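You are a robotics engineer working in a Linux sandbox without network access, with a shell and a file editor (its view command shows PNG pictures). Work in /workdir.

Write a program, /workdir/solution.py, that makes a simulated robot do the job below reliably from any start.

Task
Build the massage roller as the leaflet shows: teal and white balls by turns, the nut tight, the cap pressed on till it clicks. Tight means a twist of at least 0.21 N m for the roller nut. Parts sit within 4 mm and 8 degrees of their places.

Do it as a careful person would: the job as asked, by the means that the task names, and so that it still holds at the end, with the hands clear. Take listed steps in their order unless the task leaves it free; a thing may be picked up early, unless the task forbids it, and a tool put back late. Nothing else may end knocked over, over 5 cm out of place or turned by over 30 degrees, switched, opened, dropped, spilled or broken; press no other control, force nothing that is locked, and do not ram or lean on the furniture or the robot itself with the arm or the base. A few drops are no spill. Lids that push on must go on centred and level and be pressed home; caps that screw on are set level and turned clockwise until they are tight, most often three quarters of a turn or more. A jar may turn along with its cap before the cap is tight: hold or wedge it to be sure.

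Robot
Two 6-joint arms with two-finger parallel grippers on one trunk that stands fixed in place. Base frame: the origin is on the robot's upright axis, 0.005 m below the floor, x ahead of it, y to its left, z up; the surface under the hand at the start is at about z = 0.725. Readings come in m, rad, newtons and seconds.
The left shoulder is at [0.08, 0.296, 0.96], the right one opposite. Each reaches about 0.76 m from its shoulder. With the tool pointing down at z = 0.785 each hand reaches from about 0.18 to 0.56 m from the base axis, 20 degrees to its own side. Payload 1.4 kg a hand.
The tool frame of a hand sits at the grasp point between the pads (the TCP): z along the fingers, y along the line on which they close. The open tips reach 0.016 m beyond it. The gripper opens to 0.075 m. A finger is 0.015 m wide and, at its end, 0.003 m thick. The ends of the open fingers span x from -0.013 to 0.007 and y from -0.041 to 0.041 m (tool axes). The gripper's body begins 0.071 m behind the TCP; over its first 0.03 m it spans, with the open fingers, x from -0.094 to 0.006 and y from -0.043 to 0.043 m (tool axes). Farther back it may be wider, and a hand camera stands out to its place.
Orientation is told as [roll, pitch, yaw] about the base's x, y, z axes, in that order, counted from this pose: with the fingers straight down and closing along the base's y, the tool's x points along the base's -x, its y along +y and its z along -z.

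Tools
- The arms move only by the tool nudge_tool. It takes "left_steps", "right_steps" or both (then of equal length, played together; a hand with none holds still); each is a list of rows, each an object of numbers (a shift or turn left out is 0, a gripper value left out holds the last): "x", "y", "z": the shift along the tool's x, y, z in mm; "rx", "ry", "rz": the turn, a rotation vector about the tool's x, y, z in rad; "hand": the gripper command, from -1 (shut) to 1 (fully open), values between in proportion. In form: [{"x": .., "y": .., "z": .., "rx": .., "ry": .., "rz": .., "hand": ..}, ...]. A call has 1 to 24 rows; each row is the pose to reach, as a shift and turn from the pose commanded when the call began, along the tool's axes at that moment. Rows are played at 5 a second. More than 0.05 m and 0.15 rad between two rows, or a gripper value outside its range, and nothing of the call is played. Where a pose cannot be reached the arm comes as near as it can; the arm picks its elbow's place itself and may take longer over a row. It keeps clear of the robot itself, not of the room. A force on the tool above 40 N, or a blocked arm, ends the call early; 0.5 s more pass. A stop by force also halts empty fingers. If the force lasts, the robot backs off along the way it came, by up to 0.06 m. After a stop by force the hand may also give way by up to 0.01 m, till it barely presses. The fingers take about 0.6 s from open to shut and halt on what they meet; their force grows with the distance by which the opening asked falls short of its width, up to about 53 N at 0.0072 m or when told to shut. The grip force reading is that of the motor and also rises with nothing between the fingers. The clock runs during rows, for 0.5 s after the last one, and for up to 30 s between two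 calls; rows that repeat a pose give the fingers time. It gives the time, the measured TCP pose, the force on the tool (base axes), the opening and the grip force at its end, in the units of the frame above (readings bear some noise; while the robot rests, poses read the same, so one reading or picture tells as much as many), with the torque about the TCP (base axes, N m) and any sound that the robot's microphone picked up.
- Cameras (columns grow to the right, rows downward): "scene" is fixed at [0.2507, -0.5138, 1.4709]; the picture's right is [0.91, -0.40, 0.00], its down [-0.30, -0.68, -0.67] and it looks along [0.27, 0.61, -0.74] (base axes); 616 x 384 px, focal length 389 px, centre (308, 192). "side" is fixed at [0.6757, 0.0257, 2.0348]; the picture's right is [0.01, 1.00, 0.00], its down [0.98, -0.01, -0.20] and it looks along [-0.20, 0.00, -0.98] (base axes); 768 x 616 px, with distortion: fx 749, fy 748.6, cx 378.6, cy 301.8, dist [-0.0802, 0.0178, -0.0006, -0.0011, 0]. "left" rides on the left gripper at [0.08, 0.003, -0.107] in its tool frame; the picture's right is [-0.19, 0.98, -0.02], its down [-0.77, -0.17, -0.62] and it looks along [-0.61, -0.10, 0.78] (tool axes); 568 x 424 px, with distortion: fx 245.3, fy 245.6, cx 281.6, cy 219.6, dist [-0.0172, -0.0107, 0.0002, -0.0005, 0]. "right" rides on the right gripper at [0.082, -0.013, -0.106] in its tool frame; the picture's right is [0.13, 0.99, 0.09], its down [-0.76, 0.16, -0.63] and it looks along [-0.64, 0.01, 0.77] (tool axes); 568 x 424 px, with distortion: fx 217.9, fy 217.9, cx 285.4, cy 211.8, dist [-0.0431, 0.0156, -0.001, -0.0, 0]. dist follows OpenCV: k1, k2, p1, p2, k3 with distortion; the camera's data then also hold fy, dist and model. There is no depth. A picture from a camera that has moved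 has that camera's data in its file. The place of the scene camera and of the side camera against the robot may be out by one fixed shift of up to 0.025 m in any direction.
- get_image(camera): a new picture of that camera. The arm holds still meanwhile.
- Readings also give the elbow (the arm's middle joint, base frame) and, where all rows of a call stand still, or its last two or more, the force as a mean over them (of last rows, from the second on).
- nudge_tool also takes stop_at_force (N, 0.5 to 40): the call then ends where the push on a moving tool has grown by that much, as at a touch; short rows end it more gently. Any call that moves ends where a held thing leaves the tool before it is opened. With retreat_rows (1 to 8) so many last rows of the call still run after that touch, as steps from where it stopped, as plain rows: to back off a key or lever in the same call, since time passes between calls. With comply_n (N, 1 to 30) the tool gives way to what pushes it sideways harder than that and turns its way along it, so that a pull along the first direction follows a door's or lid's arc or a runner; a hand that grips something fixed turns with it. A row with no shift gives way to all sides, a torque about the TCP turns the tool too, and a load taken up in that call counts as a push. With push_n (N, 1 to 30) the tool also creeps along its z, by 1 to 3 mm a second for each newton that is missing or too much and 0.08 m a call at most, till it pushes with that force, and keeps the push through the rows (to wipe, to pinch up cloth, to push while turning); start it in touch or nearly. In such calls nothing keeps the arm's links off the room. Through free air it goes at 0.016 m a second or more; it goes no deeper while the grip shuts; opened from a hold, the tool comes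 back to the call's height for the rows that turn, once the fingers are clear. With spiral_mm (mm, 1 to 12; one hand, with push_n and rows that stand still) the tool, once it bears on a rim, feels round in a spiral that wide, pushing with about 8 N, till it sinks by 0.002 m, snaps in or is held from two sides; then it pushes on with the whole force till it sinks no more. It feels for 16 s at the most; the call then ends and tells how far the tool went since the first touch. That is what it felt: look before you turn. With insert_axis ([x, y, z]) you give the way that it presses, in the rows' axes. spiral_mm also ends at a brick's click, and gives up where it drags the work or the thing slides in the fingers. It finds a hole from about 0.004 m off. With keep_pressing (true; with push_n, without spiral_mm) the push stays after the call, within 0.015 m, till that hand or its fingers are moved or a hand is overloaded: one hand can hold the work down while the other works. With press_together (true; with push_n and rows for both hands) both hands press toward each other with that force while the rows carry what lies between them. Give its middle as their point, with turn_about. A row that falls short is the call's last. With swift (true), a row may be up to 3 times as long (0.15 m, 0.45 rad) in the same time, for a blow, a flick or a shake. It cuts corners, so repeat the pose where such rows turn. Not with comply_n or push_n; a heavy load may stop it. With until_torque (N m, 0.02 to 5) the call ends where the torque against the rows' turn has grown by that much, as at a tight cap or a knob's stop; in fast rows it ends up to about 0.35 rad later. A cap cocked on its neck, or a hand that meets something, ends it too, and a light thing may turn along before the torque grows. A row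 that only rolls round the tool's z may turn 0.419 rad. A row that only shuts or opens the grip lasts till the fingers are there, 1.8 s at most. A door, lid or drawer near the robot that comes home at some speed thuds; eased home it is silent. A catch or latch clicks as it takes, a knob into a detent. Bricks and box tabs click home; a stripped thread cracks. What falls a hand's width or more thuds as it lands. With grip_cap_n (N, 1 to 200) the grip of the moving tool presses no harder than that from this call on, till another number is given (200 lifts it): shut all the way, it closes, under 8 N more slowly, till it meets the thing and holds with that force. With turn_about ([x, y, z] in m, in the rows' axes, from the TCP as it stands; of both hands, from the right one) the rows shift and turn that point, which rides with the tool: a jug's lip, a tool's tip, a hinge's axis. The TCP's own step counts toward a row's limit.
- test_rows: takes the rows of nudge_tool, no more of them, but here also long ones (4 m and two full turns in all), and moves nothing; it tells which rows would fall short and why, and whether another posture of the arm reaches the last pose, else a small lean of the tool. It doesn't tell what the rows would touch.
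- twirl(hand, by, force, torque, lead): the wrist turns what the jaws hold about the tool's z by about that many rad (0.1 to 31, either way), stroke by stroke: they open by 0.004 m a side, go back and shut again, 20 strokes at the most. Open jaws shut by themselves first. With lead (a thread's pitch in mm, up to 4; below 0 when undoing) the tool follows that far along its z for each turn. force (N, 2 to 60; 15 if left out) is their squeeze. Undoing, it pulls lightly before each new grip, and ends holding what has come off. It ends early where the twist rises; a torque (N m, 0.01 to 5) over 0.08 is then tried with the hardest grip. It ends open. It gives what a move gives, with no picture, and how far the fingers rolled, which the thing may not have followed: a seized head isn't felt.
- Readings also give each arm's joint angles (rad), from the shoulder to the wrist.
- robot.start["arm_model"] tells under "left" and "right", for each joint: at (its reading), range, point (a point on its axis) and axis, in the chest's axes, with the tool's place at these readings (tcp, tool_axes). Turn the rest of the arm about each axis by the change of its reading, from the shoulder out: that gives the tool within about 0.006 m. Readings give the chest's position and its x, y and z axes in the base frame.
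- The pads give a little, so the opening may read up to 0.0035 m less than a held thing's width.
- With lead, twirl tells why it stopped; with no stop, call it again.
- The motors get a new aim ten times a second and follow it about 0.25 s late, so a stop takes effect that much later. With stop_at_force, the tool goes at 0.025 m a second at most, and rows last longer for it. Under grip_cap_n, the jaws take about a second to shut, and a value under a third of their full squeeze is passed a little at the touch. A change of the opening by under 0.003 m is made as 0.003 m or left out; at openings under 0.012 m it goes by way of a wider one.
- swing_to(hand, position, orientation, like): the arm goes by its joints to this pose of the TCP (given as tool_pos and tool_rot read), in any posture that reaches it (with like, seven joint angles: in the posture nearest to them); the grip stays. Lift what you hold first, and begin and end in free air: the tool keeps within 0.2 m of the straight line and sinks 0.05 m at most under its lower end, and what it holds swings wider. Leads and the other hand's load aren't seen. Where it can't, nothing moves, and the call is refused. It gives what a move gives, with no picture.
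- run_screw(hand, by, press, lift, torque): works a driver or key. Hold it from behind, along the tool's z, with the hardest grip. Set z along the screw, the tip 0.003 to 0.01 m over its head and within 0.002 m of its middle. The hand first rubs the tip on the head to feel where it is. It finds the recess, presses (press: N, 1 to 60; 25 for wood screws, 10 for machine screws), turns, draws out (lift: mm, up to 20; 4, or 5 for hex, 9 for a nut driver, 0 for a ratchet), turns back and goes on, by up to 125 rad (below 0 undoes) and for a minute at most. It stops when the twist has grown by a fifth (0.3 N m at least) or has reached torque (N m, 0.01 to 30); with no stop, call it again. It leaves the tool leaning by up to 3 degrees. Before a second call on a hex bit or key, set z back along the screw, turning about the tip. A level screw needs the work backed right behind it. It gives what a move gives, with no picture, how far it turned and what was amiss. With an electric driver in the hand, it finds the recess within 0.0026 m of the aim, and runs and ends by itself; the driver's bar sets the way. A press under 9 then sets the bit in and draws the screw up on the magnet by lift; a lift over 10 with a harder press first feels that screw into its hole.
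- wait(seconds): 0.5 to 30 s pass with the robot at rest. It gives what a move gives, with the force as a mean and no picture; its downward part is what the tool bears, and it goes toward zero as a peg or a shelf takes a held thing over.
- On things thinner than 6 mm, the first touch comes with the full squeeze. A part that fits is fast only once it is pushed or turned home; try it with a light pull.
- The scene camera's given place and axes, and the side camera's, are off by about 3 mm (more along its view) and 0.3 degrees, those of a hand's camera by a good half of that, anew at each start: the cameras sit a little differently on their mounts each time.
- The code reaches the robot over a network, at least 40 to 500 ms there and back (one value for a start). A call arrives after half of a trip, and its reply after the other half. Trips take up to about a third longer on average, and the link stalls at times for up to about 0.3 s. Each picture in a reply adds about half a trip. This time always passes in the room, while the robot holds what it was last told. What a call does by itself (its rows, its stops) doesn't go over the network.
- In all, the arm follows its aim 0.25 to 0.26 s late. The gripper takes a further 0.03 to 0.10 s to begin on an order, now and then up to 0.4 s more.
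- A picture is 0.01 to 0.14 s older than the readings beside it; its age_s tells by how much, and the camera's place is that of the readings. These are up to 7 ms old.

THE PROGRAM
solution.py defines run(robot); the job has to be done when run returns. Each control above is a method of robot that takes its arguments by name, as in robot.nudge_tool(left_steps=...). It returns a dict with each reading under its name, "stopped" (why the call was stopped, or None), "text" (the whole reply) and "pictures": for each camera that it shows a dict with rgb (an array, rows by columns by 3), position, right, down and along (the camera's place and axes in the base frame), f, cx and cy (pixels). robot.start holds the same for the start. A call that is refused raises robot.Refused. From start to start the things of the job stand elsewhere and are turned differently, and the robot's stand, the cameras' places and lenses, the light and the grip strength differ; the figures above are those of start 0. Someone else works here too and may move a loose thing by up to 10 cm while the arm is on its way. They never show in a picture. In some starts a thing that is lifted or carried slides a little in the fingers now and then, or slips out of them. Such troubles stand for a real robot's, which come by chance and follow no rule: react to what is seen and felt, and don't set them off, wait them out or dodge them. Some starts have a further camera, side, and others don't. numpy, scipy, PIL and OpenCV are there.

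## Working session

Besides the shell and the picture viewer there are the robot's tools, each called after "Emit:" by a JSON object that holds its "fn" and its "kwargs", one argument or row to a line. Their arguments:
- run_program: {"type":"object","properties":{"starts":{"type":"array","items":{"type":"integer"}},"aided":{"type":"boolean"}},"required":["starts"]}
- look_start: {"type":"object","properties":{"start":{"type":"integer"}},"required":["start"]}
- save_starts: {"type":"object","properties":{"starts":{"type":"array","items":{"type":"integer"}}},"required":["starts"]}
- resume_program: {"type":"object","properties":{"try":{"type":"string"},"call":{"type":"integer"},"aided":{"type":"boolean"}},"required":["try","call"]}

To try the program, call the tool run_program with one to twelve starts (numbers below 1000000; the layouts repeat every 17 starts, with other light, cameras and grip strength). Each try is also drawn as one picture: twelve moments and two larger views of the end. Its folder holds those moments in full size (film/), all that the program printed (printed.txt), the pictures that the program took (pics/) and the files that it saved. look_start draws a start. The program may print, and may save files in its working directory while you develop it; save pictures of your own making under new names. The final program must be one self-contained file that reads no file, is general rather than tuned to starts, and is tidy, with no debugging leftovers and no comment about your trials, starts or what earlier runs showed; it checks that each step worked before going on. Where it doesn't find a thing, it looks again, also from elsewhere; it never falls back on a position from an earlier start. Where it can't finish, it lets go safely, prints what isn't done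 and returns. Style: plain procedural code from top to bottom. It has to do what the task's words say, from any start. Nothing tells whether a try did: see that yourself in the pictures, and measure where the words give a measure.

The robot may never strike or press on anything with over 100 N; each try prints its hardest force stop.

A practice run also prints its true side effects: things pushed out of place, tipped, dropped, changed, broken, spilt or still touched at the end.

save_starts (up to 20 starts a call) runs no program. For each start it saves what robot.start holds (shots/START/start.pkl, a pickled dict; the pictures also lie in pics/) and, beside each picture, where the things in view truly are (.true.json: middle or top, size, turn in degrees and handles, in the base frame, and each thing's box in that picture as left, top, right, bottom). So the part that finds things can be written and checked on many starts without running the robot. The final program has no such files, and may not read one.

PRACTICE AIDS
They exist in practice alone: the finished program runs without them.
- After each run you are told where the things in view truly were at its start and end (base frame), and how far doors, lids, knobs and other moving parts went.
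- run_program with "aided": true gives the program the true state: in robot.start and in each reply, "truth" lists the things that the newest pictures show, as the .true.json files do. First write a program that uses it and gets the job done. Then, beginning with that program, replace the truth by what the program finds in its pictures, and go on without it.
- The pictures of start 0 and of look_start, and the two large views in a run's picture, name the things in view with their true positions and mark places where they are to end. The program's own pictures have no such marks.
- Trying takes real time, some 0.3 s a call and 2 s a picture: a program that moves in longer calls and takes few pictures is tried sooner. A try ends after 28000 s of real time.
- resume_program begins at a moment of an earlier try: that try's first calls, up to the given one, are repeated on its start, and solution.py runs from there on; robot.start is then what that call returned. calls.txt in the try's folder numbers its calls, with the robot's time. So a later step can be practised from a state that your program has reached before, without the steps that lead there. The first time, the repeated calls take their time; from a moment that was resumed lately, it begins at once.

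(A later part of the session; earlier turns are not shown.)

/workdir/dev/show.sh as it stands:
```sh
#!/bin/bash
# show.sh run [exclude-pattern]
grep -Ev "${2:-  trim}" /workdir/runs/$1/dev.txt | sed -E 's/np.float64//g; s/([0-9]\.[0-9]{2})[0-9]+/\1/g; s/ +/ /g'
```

```bash
cd /workdir; r=$(ls runs | tail -1); echo $r; dev/show.sh $r "  sink"| cut -c1-220
```

```text
017_start8
[213 466] t [ -2.52 -0.21 149.95] yaw 1.53 [ 5. -28. 22. -33. 13. 15.] [-0.04, 0.03, 0.09] 26.0 base [-0.84 -0.6 ] -91
[215 469] t [ -2.73 -0.33 149.9 ] yaw 1.29 [ 5. -25. 18. -30. 17. 18.] [0.16, -0.12, 0.11] 26.0 base [-0.82 -0.68] -93
[217 472] t [ -2.74 -0.45 149.66] yaw 1.03 [ 5. -20. 9. -20. 14. 9.] [-0.1, 0.16, 0.09] 26.0 base [-0.84 -0.64] -95
[219 475] t [ -2.78 -0.24 149.48] yaw 0.79 [ 6. -21. 11. -23. 21. 21.] [-0.12, -0.01, 0.1] 26.0 base [-0.79 -0.66] -92
[221 478] t [ -3.02 -0.02 148.91] yaw 0.54 [ 4. 25. -22. 12. 18. 17.] [0.12, -0.17, 0.12] 26.0 base [-0.75 -0.74] -92
[223 480] t [ -3.22 0.28 148.67] yaw 0.29 [ 3. 27. -26. 18. 19. 20.] [-0.05, 0.16, 0.13] 26.0 base [-0.77 -0.73] -92
[225 483] t [ -3.1 0.52 148.53] yaw 0.03 [ 1. 25. -22. 12. 12. 12.] [0.05, -0.06, 0.1] 26.0 base [-0.78 -0.69] -90
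[227 486] t [ -2.53 0.53 148.6 ] yaw -0.21 [ 2. 20. -9. 0. 11. 8.] [0.21, -0.32, 0.12] 26.0 base [-0.63 -0.79] -92
[229 489] t [ -2.51 0.36 148.28] yaw -0.46 [ 2. 24. -17. 7. 13. 12.] [0.07, -0.26, 0.06] 26.0 base [-0.69 -0.9 ] -91
[234 498] t [ -2.2 -0.07 148.54] yaw 0.86 [ 6. -28. 19. -28. 21. 16.] [0.22, -0.17, 0.12] 26.0 base [-0.74 -0.63] -92
[236 501] t [ -2.53 0.33 147.65] yaw 0.60 [ 6. 22. -21. 15. 19. 6.] [0.4, -0.22, 0.17] 26.0 base [-0.72 -0.58] -94
[238 504] t [ -2.59 0.34 147.55] yaw 0.35 [ 5. 22. -21. 13. 18. 3.] [0.34, -0.26, 0.11] 26.0 base [-0.69 -0.67] -90
[240 507] t [ -2.91 0.67 147.47] yaw 0.10 [ 4. 24. -24. 15. 18. 4.] [0.1, -0.11, 0.12] 26.0 base [-0.71 -0.66] -92
[242 509] t [ -2.75 0.79 147.43] yaw -0.14 [ 3. 27. -29. 22. 18. 14.] [0.05, 0.12, 0.12] 26.0 base [-0.81 -0.52] -95
[244 512] t [ -2.53 0.89 147.27] yaw -0.39 [ 3. 27. -27. 19. 16. 12.] [0.11, -0.03, 0.1] 26.0 base [-0.69 -0.65] -91
[249 522] t [ -2.61 -0.27 149.39] yaw 0.92 [ 4. -22. 12. -23. 13. 10.] [-0.01, 0.12, 0.1] 26.0 base [-0.6 -0.45] -91
[251 524] t [ -2.9 -0.09 149.32] yaw 0.67 [ 4. -21. 10. -23. 16. 11.] [0.11, 0.02, 0.14] 26.0 base [-0.62 -0.45] -94
[253 527] t [ -3.22 0.27 148.4 ] yaw 0.42 [ 4. 25. -22. 11. 17. 8.] [0.24, -0.29, 0.13] 26.0 base [-0.53 -0.48] -89
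[255 530] t [ -3.25 0.53 148.17] yaw 0.17 [ 3. 25. -22. 12. 16. 9.] [0.2, -0.25, 0.08] 26.0 base [-0.55 -0.47] -89
[257 533] t [ -2.95 0.89 148.3 ] yaw -0.07 [ 2. 26. -23. 14. 14. 9.] [0.2, -0.18, 0.1] 26.0 base [-0.53 -0.39] -92
[259 536] t [ -2.79 1.06 148.15] yaw -0.32 [ 3. 25. -19. 8. 17. 6.] [0.24, -0.3, 0.09] 26.0 base [-0.58 -0.49] -89
[264 545] t [ -2.18 0.34 149.34] yaw 0.99 [ 4. -22. 10. -18. 15. 11.] [-0.16, 0.06, 0.11] 26.0 base [-0.67 -0.42] -98
[266 548] t [ -2.07 0.38 149.2 ] yaw 0.75 [ 5. -23. 13. -21. 18. 16.] [-0.2, 0.06, 0.09] 26.0 base [-0.62 -0.31] -94
[268 551] t [ -2.68 0.96 148.3 ] yaw 0.50 [ 3. 23. -21. 14. 18. 14.] [0.05, -0.13, 0.15] 26.0 base [-0.45 -0.34] -91
[270 554] t [ -2.53 0.74 148.16] yaw 0.24 [ 3. 22. -17. 8. 13. 8.] [0.26, -0.39, 0.12] 26.0 base [-0.4 -0.26] -88
[272 556] t [ -2.41 0.79 148.33] yaw 0.00 [ 4. 27. -26. 18. 19. 17.] [-0.07, 0.11, 0.11] 26.0 base [-0.62 -0.38] -90
[274 559] t [ -2.19 0.72 148.27] yaw -0.24 [ 4. 29. -27. 19. 18. 19.] [0.02, -0.11, 0.12] 26.0 base [-0.48 -0.41] -89
[276 562] t [ -2.16 1.1 148.07] yaw -0.49 [ 3. 32. -32. 23. 17. 16.] [0.07, -0.07, 0.07] 26.0 base [-0.41 -0.38] -91
[281 572] t [ -2.54 0.22 149.34] yaw 0.82 [ 4. -21. 10. -21. 17. 12.] [-0.18, 0.12, 0.07] 26.0 base [-0.41 -0.25] -92
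[283 574] t [ -2.7 0.36 148.41] yaw 0.56 [ 5. 24. -20. 10. 18. 8.] [0.37, -0.33, 0.11] 26.0 base [-0.41 -0.14] -90
[285 577] t [ -2.81 0.6 148.53] yaw 0.32 [ 7. 26. -23. 13. 25. 10.] [0.27, -0.29, 0.15] 26.0 base [-0.48 -0.1 ] -94
[287 580] t [ -4.3 3.56 148.57] yaw 0.07 [ 0. 25. -19. 10. 23. 6.] [0.35, -0.42, 0.18] 26.0 base [-3.1 3.33] -173
[289 583] t [ -7.24 9.71 148.46] yaw -0.15 [ -4. 28. -25. 24. 29. 24.] [0.04, -0.22, 0.24] 26.0 base [-4.68 5.44] -95
[291 585] t [ -8.33 12.32 148.3 ] yaw -0.22 [ -5. 22. -13. 14. 24. 14.] [0.09, -0.24, 0.2] 26.0 base [-4.84 7.04] -78
[293 587] t [ -8.57 14.17 148.51] yaw -0.28 [ -4. 21. -10. 11. 27. 19.] [0.18, -0.37, 0.31] 25.9 base [-4.47 8.08] -63
[293 587] MARK cpu 3
[298 596] t [-12.51 11.76 149.52] yaw 1.05 [ 1. -19. 10. -34. 46. 33.] [0.02, 0.25, 0.44] 26.0 base [-3.89 8.08] -27
[300 598] t [-12.71 14.43 149.36] yaw 0.98 [ -6. -22. 15. -33. 38. 19.] [0.0, 0.38, 0.39] 26.0 base [-2.86 9.22] 34
[302 600] t [-13.33 16.91 149.33] yaw 0.94 [ -8. -20. 11. -31. 47. 31.] [-0.05, -0.06, 0.36] 26.0 base [-3.24 10.27] 37
[304 602] t [-13.75 18.43 149.42] yaw 0.90 [ -7. -20. 11. -31. 56. 44.] [-0.06, 0.06, 0.48] 26.0 base [-3.58 11.72] 9
[306 604] t [-10.7 18.55 149.52] yaw 0.81 [ -3. -22. 12. -23. 45. 28.] [-0.03, 0.14, 0.4] 26.0 base [-0.98 11.14] -53
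[309 606] NUT [ -1.03 11.3 149.85] 0.16
[309 606] MARK cpu 3
```

```bash
cd /workdir && python3 - <<'E'
import cv2,numpy as np,glob
F=sorted(glob.glob('/workdir/runs/017_start8/pics/*left.png'))
F=[F[i] for i in(-13,-11,-10,-8,-5,-1)]
I=[cv2.resize(cv2.imread(f)[::-1,::-1][190:424,140:440],None,fx=1.5,fy=1.5,interpolation=cv2.INTER_CUBIC) for f in F]
cv2.imwrite('/workdir/v/a.png',np.vstack([np.hstack(I[:3]),np.hstack(I[3:])]))
E
```

```text
(no output)
```

View /workdir/v/a.png

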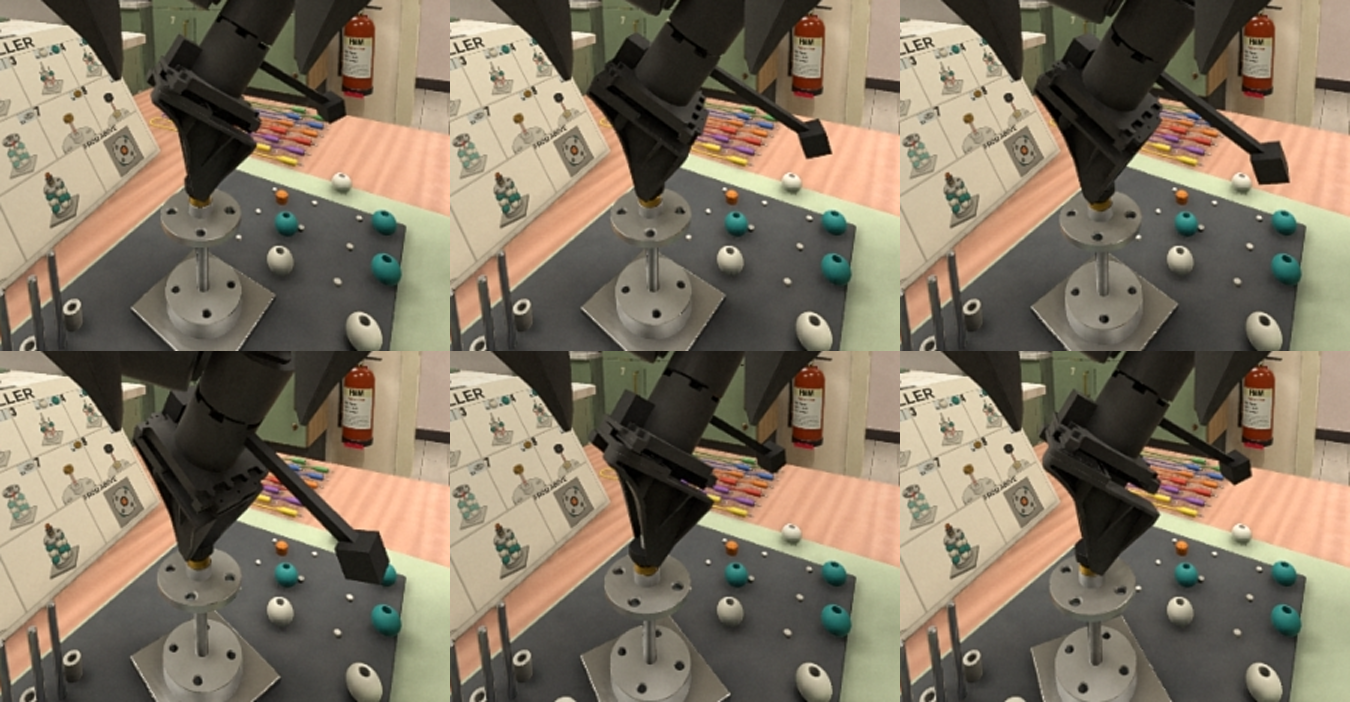

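```bash
cd /workdir; ls; wc -l src/*.py; cat build.sh; cat src/00_head.py src/10_geom.py src/20_kin.py
```

```text
build.sh
crop.py
dev
mont.py
old
pics
runs
shots
solution.py
src
start0
v
   55 src/00_head.py
   82 src/10_geom.py
   88 src/20_kin.py
  198 src/30_pictures.py
  137 src/33_shapes.py
  201 src/35_find.py
   89 src/40_arms.py
   71 src/45_look.py
   60 src/47_space.py
  137 src/50_motion.py
   41 src/60_survey.py
  118 src/65_plan.py
  147 src/70_skills.py
 1424 total
#!/bin/bash
cd /workdir; cat src/*.py > dev/sol.py
"""Builds the massage roller: four rods, three layers of balls, top disc, washer, nut and cap.

Lengths are in mm and angles in rad. Places are told in the frame of the kit's board: the origin
lies on the board's top under the centre post, x points away from the robot, y to its left, z up.
The cameras are located against the board in every picture; that also calibrates the arms, whose
own readings are some degrees out. One hand fits a part while the other watches from the side.
"""
import itertools

import cv2
import numpy as np
from scipy.spatial import ConvexHull
from scipy.spatial.distance import cdist
from scipy.spatial.transform import Rotation

# ---------------------------------------------------------------- the kit's dimensions

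BOARD_LEVEL = 733.0                 # rough height in the base frame; the cameras find the true one
BOARD = (-165.0, 145.0, 250.0)      # near edge, far edge, half width
MAT = (-235.0, 155.0, 310.0)
MAT_Z, TABLE_Z = -6.8, -8.0
PEGS = np.array([(x, y, 5.8) for y in (-225, -165, -105, 105, 165, 225) for x in (-110, -48, 14.7)
                 if y < 0 or x < 0])
SOCKETS = np.array([(100.0, y, 23.2) for y in (90, 135, 180, 225)])
FOOT_HALF, FOOT_TOP = 54.2, 10.1    # the square foot of the roller's base
DRUM_RADIUS, DRUM_TOP = 39.3, 28.2  # the round part with the rods' holes
SHOULDER_Z, POST_TOP = 110.4, 166.3
HOLES = 20.7 * np.array([(1, -1, 0), (1, 1, 0), (-1, -1, 0), (-1, 1, 0)])

# Each shape is made of solids round its z axis (radius, from z, to z) and has holes (x, y, z, radius).
BALL = {"solids": [(14.9, -13.9, 13.4)], "holes": [(0, 0, -13.9, 4.5), (0, 0, 13.4, 4.5)], "sphere": True}
SHAPES = {
    "base": {"solids": [(DRUM_RADIUS, FOOT_TOP, DRUM_TOP), (6.1, DRUM_TOP, SHOULDER_Z), (3.8, SHOULDER_Z, POST_TOP)],
             "holes": [(x, y, DRUM_TOP, 4.4) for x, y, _ in HOLES]},
    "rod": {"solids": [(3.9, -53.0, 53.0)], "holes": []},
    "teal ball": BALL,
    "white ball": BALL,
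    "disc": {"solids": [(39.3, -14.5, -6.2), (11.8, -6.2, 6.2)],
             "holes": [(x, y, -6.2, 5.6) for x, y, _ in HOLES] + [(0, 0, 6.2, 4.7)]},
    "washer": {"solids": [(10.6, -3.9, 3.9)], "holes": [(0, 0, -3.9, 4.4), (0, 0, 3.9, 4.4)]},
    "nut": {"solids": [(9.0, -10.7, -4.5), (14.7, -4.5, 4.5)], "holes": [(0, 0, -10.7, 4.1), (0, 0, 4.5, 4.1)]},
    "cap": {"solids": [(8.5, -8.0, 5.7), (5.0, 5.7, 8.0)], "holes": [(0, 0, -8.0, 4.5)]},
}
# How many there are of each part, and its colour against the board's, with the leeway:
# the logarithms of its brightness, of red over green and of green over blue.
KIT = {
    "disc": (1, (0.6, 0, 0), (0.7, 0.25, 0.25)),
    "teal ball": (6, (0, -1.0, 0.1), (0.7, 0.6, 0.35)),
    "white ball": (6, (0.8, 0, 0.05), (0.55, 0.25, 0.25)),
    "cap": (1, (0.1, 0.6, 0.6), (0.7, 0.28, 0.45)),
    "washer": (1, (0.2, 0.2, 0.7), (0.9, 0.18, 0.45)),
    "nut": (1, (-0.5, 0, 0), (0.8, 0.25, 0.25)),
    "rod": (4, (0, 0.05, 0.1), (0.9, 0.3, 0.4)),
}
WEIGHTS = {"rod": 0.5, "disc": 1.2}     # N; the other parts are light


# ---------------------------------------------------------------- geometry

UP = np.array([0.0, 0.0, 1.0])
FINGERS_DOWN = np.diag([-1.0, 1.0, -1.0])


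def vec(*values):
    return np.array(values, float)


def norm(v):
    return np.linalg.norm(v, axis=-1)


def unit(v):
    v = np.asarray(v, float)
    return v / np.maximum(np.linalg.norm(v, axis=-1, keepdims=True), 1e-12)


def rot(v):
    return cv2.Rodrigues(np.asarray(v, float))[0]


def rotvec(R):
    return Rotation.from_matrix(R).as_rotvec()


def pose(R, p):
    T = np.eye(4)
    T[:3, :3], T[:3, 3] = R, p
    return T


def inverse(T):
    return pose(T[:3, :3].T, -T[:3, :3].T @ T[:3, 3])


def apply(T, points):
    return np.asarray(points, float) @ T[:3, :3].T + T[:3, 3]


def shifted(T, shift):
    return pose(T[:3, :3], T[:3, 3] + shift)


def changed(T, change):
    """The pose after a shift and a turn about its own origin (six numbers, outer axes)."""
    return pose(rot(change[3:]) @ T[:3, :3], T[:3, 3] + change[:3])


def difference(A, B):
    """The change that takes pose A to pose B."""
    return np.r_[B[:3, 3] - A[:3, 3], rotvec(B[:3, :3] @ A[:3, :3].T)]


def from_axes(axes, metres):
    u, _, v = np.linalg.svd(np.array(axes, float).T)
    return pose(u @ v, 1000 * np.array(metres, float))


def wrap(angle, period=2 * np.pi):
    return (angle + period / 2) % period - period / 2


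def across(axis):
    """Two unit vectors square to the axis and to each other."""
    a = unit(np.cross(vec(0, 1, 0) if abs(axis[1]) < 0.9 else vec(1, 0, 0), axis))
    return a, np.cross(axis, a)


def circle(centre, axis, radius, count):
    a, b = across(axis)
    t = np.arange(count)[:, None] * 2 * np.pi / count
    return centre + radius * (np.cos(t) * a + np.sin(t) * b)


def slopes(function, x, steps):
    """A function's value and its Jacobian by finite differences."""
    value = function(x)
    return value, np.array([(function(x + d) - value) / d.sum() for d in np.diag(steps)]).T


# ---------------------------------------------------------------- the arms' build

HANDS = ("left", "right")
JOINTS = [0, 1, 3, 4, 5, 6]                        # the seven readings include one dummy
RAISED = vec(0, 0, 0, 0, np.pi / 2, 0)             # the readings of an arm that points straight up
# From the shoulder of such an arm: a point on each joint's axis, and last the TCP.
ARM_POINTS = vec((0, 0, 0), (20, 0, 0), (20, 0, 264), (-40, 0, 509), (-40, 0, 583), (-40, 0, 618), (4, 0, 749.3))
LINK_MASS = vec(1.3, 0.9, 0.45, 0.4, 0.6)          # kg, rough: only shapes the sag model
STIFFNESS = vec(80, 80, 80, 10, 10, 10) * 1000     # N mm per rad
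FRICTION = vec((5.5, 1.5, 5, 9, 12, 9), (0, 2.4, 2.3, 8.7, 0, 0)) / 1000    # lag in rad: fixed, and per N m borne


def read_pose(reply, hand):
    R = Rotation.from_euler("xyz", reply[hand + "_tool_rot"]).as_matrix() @ FINGERS_DOWN
    return pose(R, 1000 * np.array(reply[hand + "_tool_pos"]))


def tilted(yaw, pitch):
    """Tool axes with the fingers leaning by pitch toward the heading yaw, closing level."""
    return rot(yaw * UP) @ rot(vec(0, -pitch, 0)) @ FINGERS_DOWN


def chain(arm, q):
    """Tool pose, joint axes and joint points at these joint angles (base frame)."""
    R, axes, points = np.eye(3), [], [arm["shoulder"]]
    for axis, link, angle in zip(arm["axes"], np.diff(ARM_POINTS, axis=0), q - RAISED):
        axes.append(R @ axis)
        R = R @ rot(axis * angle)
        points.append(points[-1] + R @ link)
    return pose(R, points[-1]), np.array(axes), np.array(points[:-1])


def forward(arm, q):
    return chain(arm, q)[0]


def jacobian(axes, points, spot):
    """How each joint shifts a spot that rides with the tool, and how it turns the tool."""
    return np.vstack([np.cross(axes, spot - points).T, axes.T])


def joints_for(arm, goal, spare):
    """The joint angles, elbow up and not stretched, for a tool pose in the base frame, or None."""
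    links = np.diff(ARM_POINTS, axis=0)
    offset, upper, fore, short = norm(links[:4])
    wrist = apply(goal, ARM_POINTS[4] - ARM_POINTS[6]) - arm["shoulder"]
    heading = np.arctan2(wrist[1], wrist[0])
    R = rot(-heading * UP) @ goal[:3, :3]
    lean, bend, roll = np.arctan2(R[0, 2], R[2, 2]) % (2 * np.pi), -np.arcsin(R[1, 2]), np.arctan2(R[1, 0], R[1, 1])
    out, high = np.hypot(*wrist[:2]) - offset - short * np.sin(lean), wrist[2] - short * np.cos(lean)
    cosine = (out ** 2 + high ** 2 - upper ** 2 - fore ** 2) / (2 * upper * fore)
    if abs(cosine) > 0.985 - spare:
        return None
    elbow = np.arccos(cosine)
    lift = np.arctan2(out, high) - np.arctan2(fore * np.sin(elbow), upper + fore * cosine)
    elbow -= np.arctan2(links[2, 0], links[2, 2])
    return RAISED + vec(heading, lift, elbow, lean - lift - elbow, bend, roll) * arm["axes"].sum(1)


def weight_torques(arm, q):
    """The torque of the arm's own weight about each joint, N m."""
    T, axes, points = chain(arm, q)
    centres = np.vstack([(points[1:-1] + points[2:]) / 2, apply(T, vec(-40, 0, -95))])
    borne = np.triu(np.tile(LINK_MASS, (6, 1)), -1)
    levers = borne @ centres - borne.sum(1)[:, None] * points
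    return 0.00981 * (levers[:, 0] * axes[:, 1] - levers[:, 1] * axes[:, 0])


def block(*sections):
    """The corners and face planes of a convex body given by sections (z, x from, x to, y from, y to)."""
    corners = vec(*[(x, y, s[0]) for s in sections for x in s[1:3] for y in s[3:]])
    return corners, np.unique(ConvexHull(corners).equations.round(6), axis=0)


# The hand in tool axes; the finger is the one at +y, with the gripper shut.
FINGER = [block((15.5, -3, 7, 0, 3), (-14, -25, 8, 0, 7.5)),
          block((-14, -25, 8, 0, 7.5), (-55, -55, 9, 0, 23), (-73, -68, 9, 0, 23))]
PALM = [block((-64, -10, 9, -37, 37), (-75, -10, 9, -37, 37)),
        block((-71, -95, 7, -44, 44), (-101, -95, 7, -44, 44)),
        block((-101, -78, -10, -34, 34), (-150, -78, -10, -34, 34))]


def hand_corners(gap):
    """The corners of each convex piece of a hand with this opening."""
    fingers = [(corners + (0, gap / 2, 0)) * (1, side, 1) for corners, _ in FINGER for side in (1, -1)]
    return fingers + [corners for corners, _ in PALM]
```

```bash
cd /workdir; cat src/30_pictures.py src/33_shapes.py
```

```text
# ---------------------------------------------------------------- pictures

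LUMA = np.float32([0.3, 0.5, 0.2])
# Brightness and two hues, scaled so that a part's outline stands out more than its shadow's.
TONES = np.float32([1.6 * LUMA, (4, -4, 0), (0, -2.5, 2.5)]).T


def make_view(picture):
    rgb = np.asarray(picture["rgb"], np.float32)
    return {"rgb": rgb, "grey": rgb @ LUMA, "free": np.ones(rgb.shape[:2], np.uint8),
            "f": vec(picture["f"], picture.get("fy", picture["f"])),
            "c": vec(picture["cx"], picture["cy"]) - 0.5,
            "dist": np.array(picture.get("dist", np.zeros(5)), float),
            "read": from_axes([picture[k] for k in ("right", "down", "along")], picture["position"])}


def project(view, points, T=None):
    T = view["T"] if T is None else T
    p = (np.asarray(points, float) - T[:3, 3]) @ T[:3, :3]
    depth = np.maximum(p[..., 2], np.hypot(p[..., 0], p[..., 1]) / 2.6 + 1e-6)
    x, y = p[..., 0] / depth, p[..., 1] / depth
    k1, k2, p1, p2 = view["dist"][:4]
    r = np.minimum(x * x + y * y, 3.2)
    k = 1 + r * (k1 + r * k2)
    return np.stack([x * k + 2 * p1 * x * y + p2 * (r + 2 * x * x),
                     y * k + p1 * (r + 2 * y * y) + 2 * p2 * x * y], -1) * view["f"] + view["c"]


def rays(view, pixels):
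    ideal = ((np.asarray(pixels, float) - view["c"]) / view["f"]).reshape(-1, 1, 2)
    xy = cv2.undistortPoints(ideal, np.eye(3), view["dist"])[:, 0]
    return unit(np.c_[xy, np.ones(len(xy))] @ view["T"][:3, :3].T)


def on_level(view, pixels, z):
    """Where the rays of these pixels reach the height z."""
    eye, d = view["T"][:3, 3], rays(view, pixels)
    return eye + d * ((z - eye[2]) / np.minimum(d[:, 2], -1e-3))[:, None]


def sample(image, pixels):
    flat = np.asarray(pixels, np.float32).reshape(-1, 2)
    grid = np.resize(flat, (len(flat) // 512 + 1, 512, 2))
    values = cv2.remap(image, grid, None, cv2.INTER_LINEAR, borderMode=cv2.BORDER_REPLICATE)
    return values.reshape(-1, *image.shape[2:])[:len(flat)].reshape(pixels.shape[:-1] + image.shape[2:])


def in_sight(view, pixels, margin=4):
    """Which pixels lie in the picture and are not covered by a hand."""
    size = np.array(view["grey"].shape[::-1])
    return ((pixels > margin) & (pixels < size - 1 - margin)).all(-1) & (sample(view["free"], pixels) > 0)


def profiles(view, pixels, normals, offsets):
    """The colours across an edge, averaged over three pixels along it."""
    line = pixels[:, None] + offsets[None, :, None] * normals[:, None]
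    along = (normals[:, ::-1] * [1, -1])[:, None]
    return sum(sample(view["rgb"], line + k * along) for k in (-1, 0, 1)) / 3


def rise(signal):
    """The smoothed slope of profiles; entry i belongs to sample i + 2."""
    return signal[:, 4:] + signal[:, 3:-1] - signal[:, 1:-3] - signal[:, :-4]


def summit(curves, index):
    """The fraction of a step by which each curve's peak lies off index, and whether it is a peak."""
    rows = np.arange(len(curves))
    a, b, c = curves[rows, index - 1], curves[rows, index], curves[rows, index + 1]
    return 0.5 * (a - c) / np.minimum(a - 2 * b + c, -1e-6), (b >= a) & (b >= c)


# ---------------------------------------------------------------- locating a camera against the board

def bright_spots(view):
    """Small bright spots on an even, dark ground (column, row, area): the board's pegs among them."""
    grey = cv2.GaussianBlur(view["grey"], (0, 0), 0.7)
    ground = cv2.medianBlur(np.uint8(grey), 41).astype(np.float32)
    lift = grey - ground
    peaks = (grey >= cv2.dilate(grey, np.ones((7, 7)))) & (lift > np.maximum(20, 0.25 * ground)) & (ground < 185)
    spots = []
    for y, x in zip(*np.nonzero(peaks & (view["free"] > 0))):
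        y0, x0 = max(y - 24, 0), max(x - 24, 0)
        patch = (grey[y0:y + 25, x0:x + 25] - ground[y, x]) / lift[y, x]
        labels = cv2.connectedComponents(np.uint8(patch > 0.3))[1]
        blob = labels == labels[y - y0, x - x0]
        if blob[[0, -1]].any() or blob[:, [0, -1]].any() or patch[blob].max() > 1.0001:
            continue
        ring = cv2.dilate(np.uint8(blob), np.ones((7, 7))) > cv2.dilate(np.uint8(blob), np.ones((3, 3)))
        if patch[ring].std() < 0.16:
            m = cv2.moments(np.clip(patch - 0.5, 0, 0.3) * blob)
            spots.append((x0 + m["m10"] / m["m00"], y0 + m["m01"] / m["m00"], (patch[blob] > 0.5).sum()))
    return np.array(spots).reshape(-1, 3)


def match_pegs(view, spots, reach):
    """The pegs that show as spots of the right size, and those spots."""
    pixels = project(view, PEGS)
    a, b = project(view, PEGS + (4, 0, 0)) - pixels, project(view, PEGS + (0, 4, 0)) - pixels
    area = np.pi * np.abs(a[:, 0] * b[:, 1] - a[:, 1] * b[:, 0])[:, None]
    spots = np.vstack([spots, (-999, -999, 0)])
    gaps = norm(pixels[:, None] - spots[:, :2]) + 999 * ((spots[:, 2] < 0.5 * area) | (spots[:, 2] > 2 * area + 14))
    found = gaps.min(1) < reach
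    return PEGS[found], spots[gaps.argmin(1)[found], :2]


def board_lines(eye):
    """Points on the outlines seen from eye, their directions, and their sort: board, mat or metal."""
    lines = []
    for sort, (near, far, half) in enumerate((BOARD, MAT, (-FOOT_HALF, FOOT_HALF, FOOT_HALF))):
        corners = np.array([(far, -half, 0), (far, half, 0), (near, half, 0), (near, -half, 0)])
        for k, (a, b) in enumerate(zip(corners, np.roll(corners, -1, 0))):
            facing = np.cross(b - a, UP) @ (eye - a) > 0
            if (sort == 1 and k == 0) or (sort == 2 and facing):
                continue
            z = (MAT_Z if facing else 0.0, MAT_Z, FOOT_TOP)[sort]
            points = np.linspace(a, b, int(norm(b - a) / (5, 8, 4)[sort]))[1:-1] + z * UP
            lines.append(np.c_[points, np.tile(unit(b - a), (len(points), 1)), np.full(len(points), sort)])
    for socket in SOCKETS:
        out = circle(0, UP, 1, 16)
        out = out[out @ (socket - eye) > 0]
        lines.append(np.c_[socket + 7.9 * out, np.cross(UP, out), np.full(len(out), 2)])
    lines = np.vstack(lines)
    for z in (FOOT_TOP, DRUM_TOP):
        over = lines[:, :3] + (eye - lines[:, :3]) * ((z - lines[:, 2]) / (eye[2] - lines[:, 2]))[:, None]
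        lines = lines[norm(over[:, :2]) > DRUM_RADIUS + 4]
    return lines[:, :3], lines[:, 3:6], lines[:, 6].astype(int)


def board_colour(view):
    pixels = project(view, np.mgrid[-150:140:12, -240:241:12, 0:1].reshape(3, -1).T)
    pixels = pixels[in_sight(view, pixels)]
    return np.median(sample(view["rgb"], pixels), 0) + 1 if len(pixels) > 9 else np.full(3, 100.0)


def match_lines(view, reach):
    """Outline points with an edge within reach pixels: point, edge pixel, normal and its spread."""
    points, directions, sort = board_lines(view["T"][:3, 3])
    pixels = project(view, points)
    normals = unit(project(view, points + 0.1 * directions) - pixels)[:, ::-1] * [-1, 1]
    offsets = np.arange(-reach - 3, reach + 3.01, 0.5)
    colours = profiles(view, pixels, normals, offsets)
    signal = np.einsum("nsc,nc->ns", colours, np.array([LUMA, (2, -1.3, -0.7), -LUMA])[sort])
    slope, rows = rise(signal), np.arange(len(points))
    index = slope[:, 4:-4].argmax(1) + 4
    fraction, is_peak = summit(slope, index)
    step = signal[rows, index + 8] - signal[rows, index - 4]
    darker = np.minimum(colours[rows, index + 8] @ LUMA, colours[rows, index - 4] @ LUMA) / (view["board"] @ LUMA)
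    good = in_sight(view, pixels) & is_peak & (step > 18) & (slope[rows, index] > 0.6 * step)
    good &= np.where(sort == 1, darker > 1.1, (darker > 0.6) & (darker < 1.5))
    found = pixels + (offsets[index + 2] + 0.5 * fraction)[:, None] * normals
    return points[good], found[good], normals[good], vec(0.4, 0.9, 0.7)[sort[good]]


def track_board(view, spots, guess, reaches):
    """Fits the camera's pose to the board from a guess; returns how much of the board agrees."""
    view["T"], prior = guess, np.diag(np.repeat([1 / 20, 1 / 0.08], 3) ** 2)
    for reach in reaches:
        view["board"] = board_colour(view)
        points, found, normals, spread = match_lines(view, reach)
        pegs, seen = match_pegs(view, spots, 1.5 * reach)
        worth = np.r_[np.ones(len(points)), np.full(2 * len(pegs), 6)]
        points, found = np.vstack([points, pegs, pegs]), np.vstack([found, seen, seen])
        normals = np.vstack([normals, np.repeat(np.eye(2), len(pegs), 0)])
        spread = np.r_[spread, np.full(2 * len(pegs), 0.2)]
        for _ in range(3):
            T = view["T"]
            miss, J = slopes(lambda x: ((project(view, points, changed(T, x)) - found) * normals).sum(1),
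                             np.zeros(6), np.repeat([0.01, 1e-4], 3))
            weight = 1 / (spread * (1 + (miss / (0.25 * reach)) ** 2)) ** 2
            view["certainty"] = J.T @ (J * weight[:, None]) + prior
            view["T"] = changed(T, -np.linalg.solve(view["certainty"], J.T @ (weight * miss) + prior @ difference(guess, T)))
    return worth[np.abs(miss) < 0.7].sum()


def search_board(view):
    """Finds the board knowing only its rough height, by laying the pegs' pattern over the spots."""
    spots = bright_spots(view)
    if len(spots) < 4:
        return 0
    read = view["T"] = view["read"]
    marks = on_level(view, spots[:, :2], BOARD_LEVEL) - read[:3, 3]
    marks = marks[norm(marks) < 750]
    guesses = []
    for yaw, scale in itertools.product(np.arange(-0.36, 0.37, 0.06), np.arange(0.82, 1.19, 0.06)):
        turned = scale * marks @ rot(yaw * UP).T
        eyes = (PEGS[:, None] - turned).reshape(-1, 3)
        gaps = norm(eyes[:, None, None] + turned[None, None] - PEGS[None, :, None]).min(2, initial=99)
        for eye, fit in zip(eyes, np.exp(-(gaps / 9) ** 2).sum(1)):
            guesses.append((fit, pose(rot(yaw * UP) @ read[:3, :3], eye)))
    best, tried = (0, read), []
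    for _, guess in sorted(guesses, key=lambda g: -g[0])[:400]:
        if len(tried) < 16 and all(norm(guess[:3, 3] - eye) > 25 for eye in tried):
            tried.append(guess[:3, 3])
            best = max(best, (track_board(view, spots, guess, (8, 8, 8, 5, 3, 2)), view["T"]), key=lambda b: b[0])
    return track_board(view, spots, best[1], (5, 3, 2))


# ---------------------------------------------------------------- fitting a shape to pictures

def hides(shape, T, points, eye, margin):
    """Which points the shape, grown by margin, covers as seen from eye."""
    p = apply(inverse(T), points)
    d = apply(inverse(T), eye) - p + 1e-9
    covered = np.zeros(len(p), bool)
    for radius, low, high in shape["solids"]:
        metric = vec(1, 1, shape.get("sphere", 0))
        a, b, c = (d * d) @ metric, (p * d) @ metric, (p * p) @ metric - (radius + margin) ** 2
        root = np.sqrt(np.maximum(b * b - a * c, 0))
        ends = np.sort((vec(low - margin, high + margin) - p[:, 2:]) / d[:, 2:], 1).clip(0, 1)
        covered |= np.maximum((-b - root) / a, ends[:, 0]) < np.minimum((-b + root) / a, ends[:, 1])
    return covered


def edges(shape, T, eye):
    """Points on a shape's rims, holes and outline from eye, with the edges' directions."""
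    e = apply(inverse(T), eye)
    rings = [(vec(x, y, z), UP, radius, 16) for x, y, z, radius in shape["holes"]]
    rows = []
    for radius, low, high in shape["solids"]:
        if shape.get("sphere"):
            share, out = (radius / norm(e)) ** 2, circle(0, unit(e), 1, 48)
            rows.append(np.c_[share * e + np.sqrt(1 - share) * radius * out, np.cross(unit(e), out)])
            continue
        rings += [(z * UP, UP, radius, 64 if radius > 20 else 32 if radius > 7 else 12) for z in (low, high)]
        for side in (-1, 1):
            out = rot(side * np.arccos(radius / max(norm(e[:2]), radius)) * UP) @ unit(e * (1, 1, 0))
            line = radius * out + np.linspace(low, high, 42 if high - low > 45 else 7)[1:-1, None] * UP
            rows.append(np.c_[line, np.tile(side * UP, (len(line), 1))])
    for centre, axis, radius, count in rings:
        out = circle(0, axis, 1, count)
        rows.append(np.c_[centre + radius * out, np.cross(axis, out)])
    rows = np.vstack(rows)
    return apply(T, rows[:, :3]), rows[:, 3:] @ T[:3, :3].T


def edge_peaks(view, points, directions, reach):
    """Pixels and normals of these edge points, and the offsets and strengths of the edges near each."""
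    pixels = project(view, points)
    normals = unit(project(view, points + 0.1 * directions) - pixels)[:, ::-1] * [-1, 1]
    offsets = np.arange(-reach - 1.5, reach + 1.51, 0.5)
    colours = profiles(view, pixels, normals, offsets)
    slope = norm(rise(colours @ TONES))
    a, b, c = slope[:, :-2], slope[:, 1:-1], slope[:, 2:]
    contrast = (b / (colours[:, 3:-3] @ LUMA + 60)) ** 2 * (b > a) * (b >= c)
    fraction = np.clip(0.5 * (a - c) / np.minimum(a - 2 * b + c, -1e-6), -0.5, 0.5)
    return pixels, normals, offsets[3:-3] + 0.5 * fraction, contrast / (contrast + 0.08)


def edge_evidence(views, shape, T, freedom, others, width):
    """For each edge point in sight: how far each freedom moves it, and the edges found near it."""
    found = []
    for view in views:
        eye = view["T"][:3, 3]
        points, directions = edges(shape, T, eye)
        seen = in_sight(view, project(view, points)) & ~hides(shape, T, points, eye, -0.2)
        for other in others:
            if seen.any() and norm(np.cross(other["T"][:3, 3] - eye, unit(T[:3, 3] - eye))) < 170:
                seen &= ~hides(SHAPES[other["kind"]], other["T"], points, eye, 0.4)
        if seen.sum() > 3:
            points, directions = points[seen], directions[seen]
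            pixels, normals, offsets, strengths = edge_peaks(view, points, directions, width)
            moved = points + 1e-3 * (freedom[:, None, :3] + np.cross(freedom[:, None, 3:], points - T[:3, 3]))
            found.append((1e3 * ((project(view, moved) - pixels) * normals).sum(2).T, offsets, strengths))
    return [np.vstack(column) for column in zip(*found)]


def fit_shape(views, shape, guess, freedom, others=()):
    """Fits a shape to the edges in the pictures. Each row of freedom is a likely change of its pose.

    Returns the pose, the share of its edges that the pictures confirm, and the spread left, 6 by 6.
    """
    found = edge_evidence(views, shape, guess, freedom, others, 14)
    if not found:
        return guess, 0.0, freedom.T @ freedom
    J, offsets, strengths = found
    rows, x, random = np.arange(len(J))[:, None], np.zeros(len(freedom)), np.random.default_rng(0)
    padded = np.pad(strengths, ((0, 0), (6, 6)))
    worth = np.max([np.roll(padded, k, 1) * (1 - (k / 5) ** 2) for k in range(-4, 5)], 0)
    for scale in (1.4, 0.7, 0.25):
        trials = np.vstack([x, x + scale * random.normal(size=(250 * len(x), len(x)))])
        index = np.clip(2 * J @ trials.T + worth.shape[1] / 2, 0, worth.shape[1] - 1).astype(int)
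        x = trials[(worth[rows, index].mean(0) - 0.006 * (trials ** 2).sum(1)).argmax()]
    for blur in (1.2, 0.7):
        found = edge_evidence(views, shape, changed(guess, x @ freedom), freedom, others, 3)
        if not found:
            return guess, 0.0, freedom.T @ freedom
        J, offsets, strengths = found
        offsets, rows = offsets + (J @ x)[:, None], np.arange(len(J))
        for _ in range(4):
            weights = strengths * np.exp(-0.5 * ((offsets - (J @ x)[:, None]) / blur) ** 2)
            best = weights.argmax(1)
            weight = weights[rows, best]
            certainty = J.T @ (J * weight[:, None]) + np.eye(len(x))
            x = np.linalg.solve(certainty, J.T @ (weight * offsets[rows, best]))
    return changed(guess, x @ freedom), weight.sum() / (len(J) + 4), freedom.T @ np.linalg.solve(certainty, freedom)


def shifts(x, y, z):
    return np.diag(vec(x, y, z, 0, 0, 0))[:3]


def turn(axis, angle):
    return np.r_[0, 0, 0, angle * np.asarray(axis)][None]


def tilts(angle):
    return np.vstack([turn((1, 0, 0), angle), turn((0, 1, 0), angle)])


def beads(shape):
    """Spheres (x, y, z, radius) that line a shape's sides and top."""
    if shape.get("sphere"):
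        return vec((0, 0, 0, 15.2))
    rows = []
    for radius, low, high in shape["solids"]:
        size = min(radius if radius < 9 else 4.5, max((high - low) / 2, 2.5))
        rings = [(z, radius - size) for z in np.linspace(high - size, low + size, max(int((high - low) / size), 1))]
        for z, ring in rings + [(high - size, ring) for ring in np.arange(radius - 2.4 * size, 0, -1.4 * size)]:
            rows += [(*p, size) for p in circle(z * UP, UP, ring, int(5 * ring / size) + 1)]
    return np.unique(np.round(rows, 1), axis=0)


BEADS = {kind: beads(shape) for kind, shape in SHAPES.items()}


def beads_at(kind, T):
    return np.c_[apply(T, BEADS[kind][:, :3]), BEADS[kind][:, 3]]


def spacing(a, b):
    """The least gap between two sets of spheres."""
    return (cdist(a[:, :3], b[:, :3]) - a[:, 3:] - b[:, 3]).min(initial=999)
```

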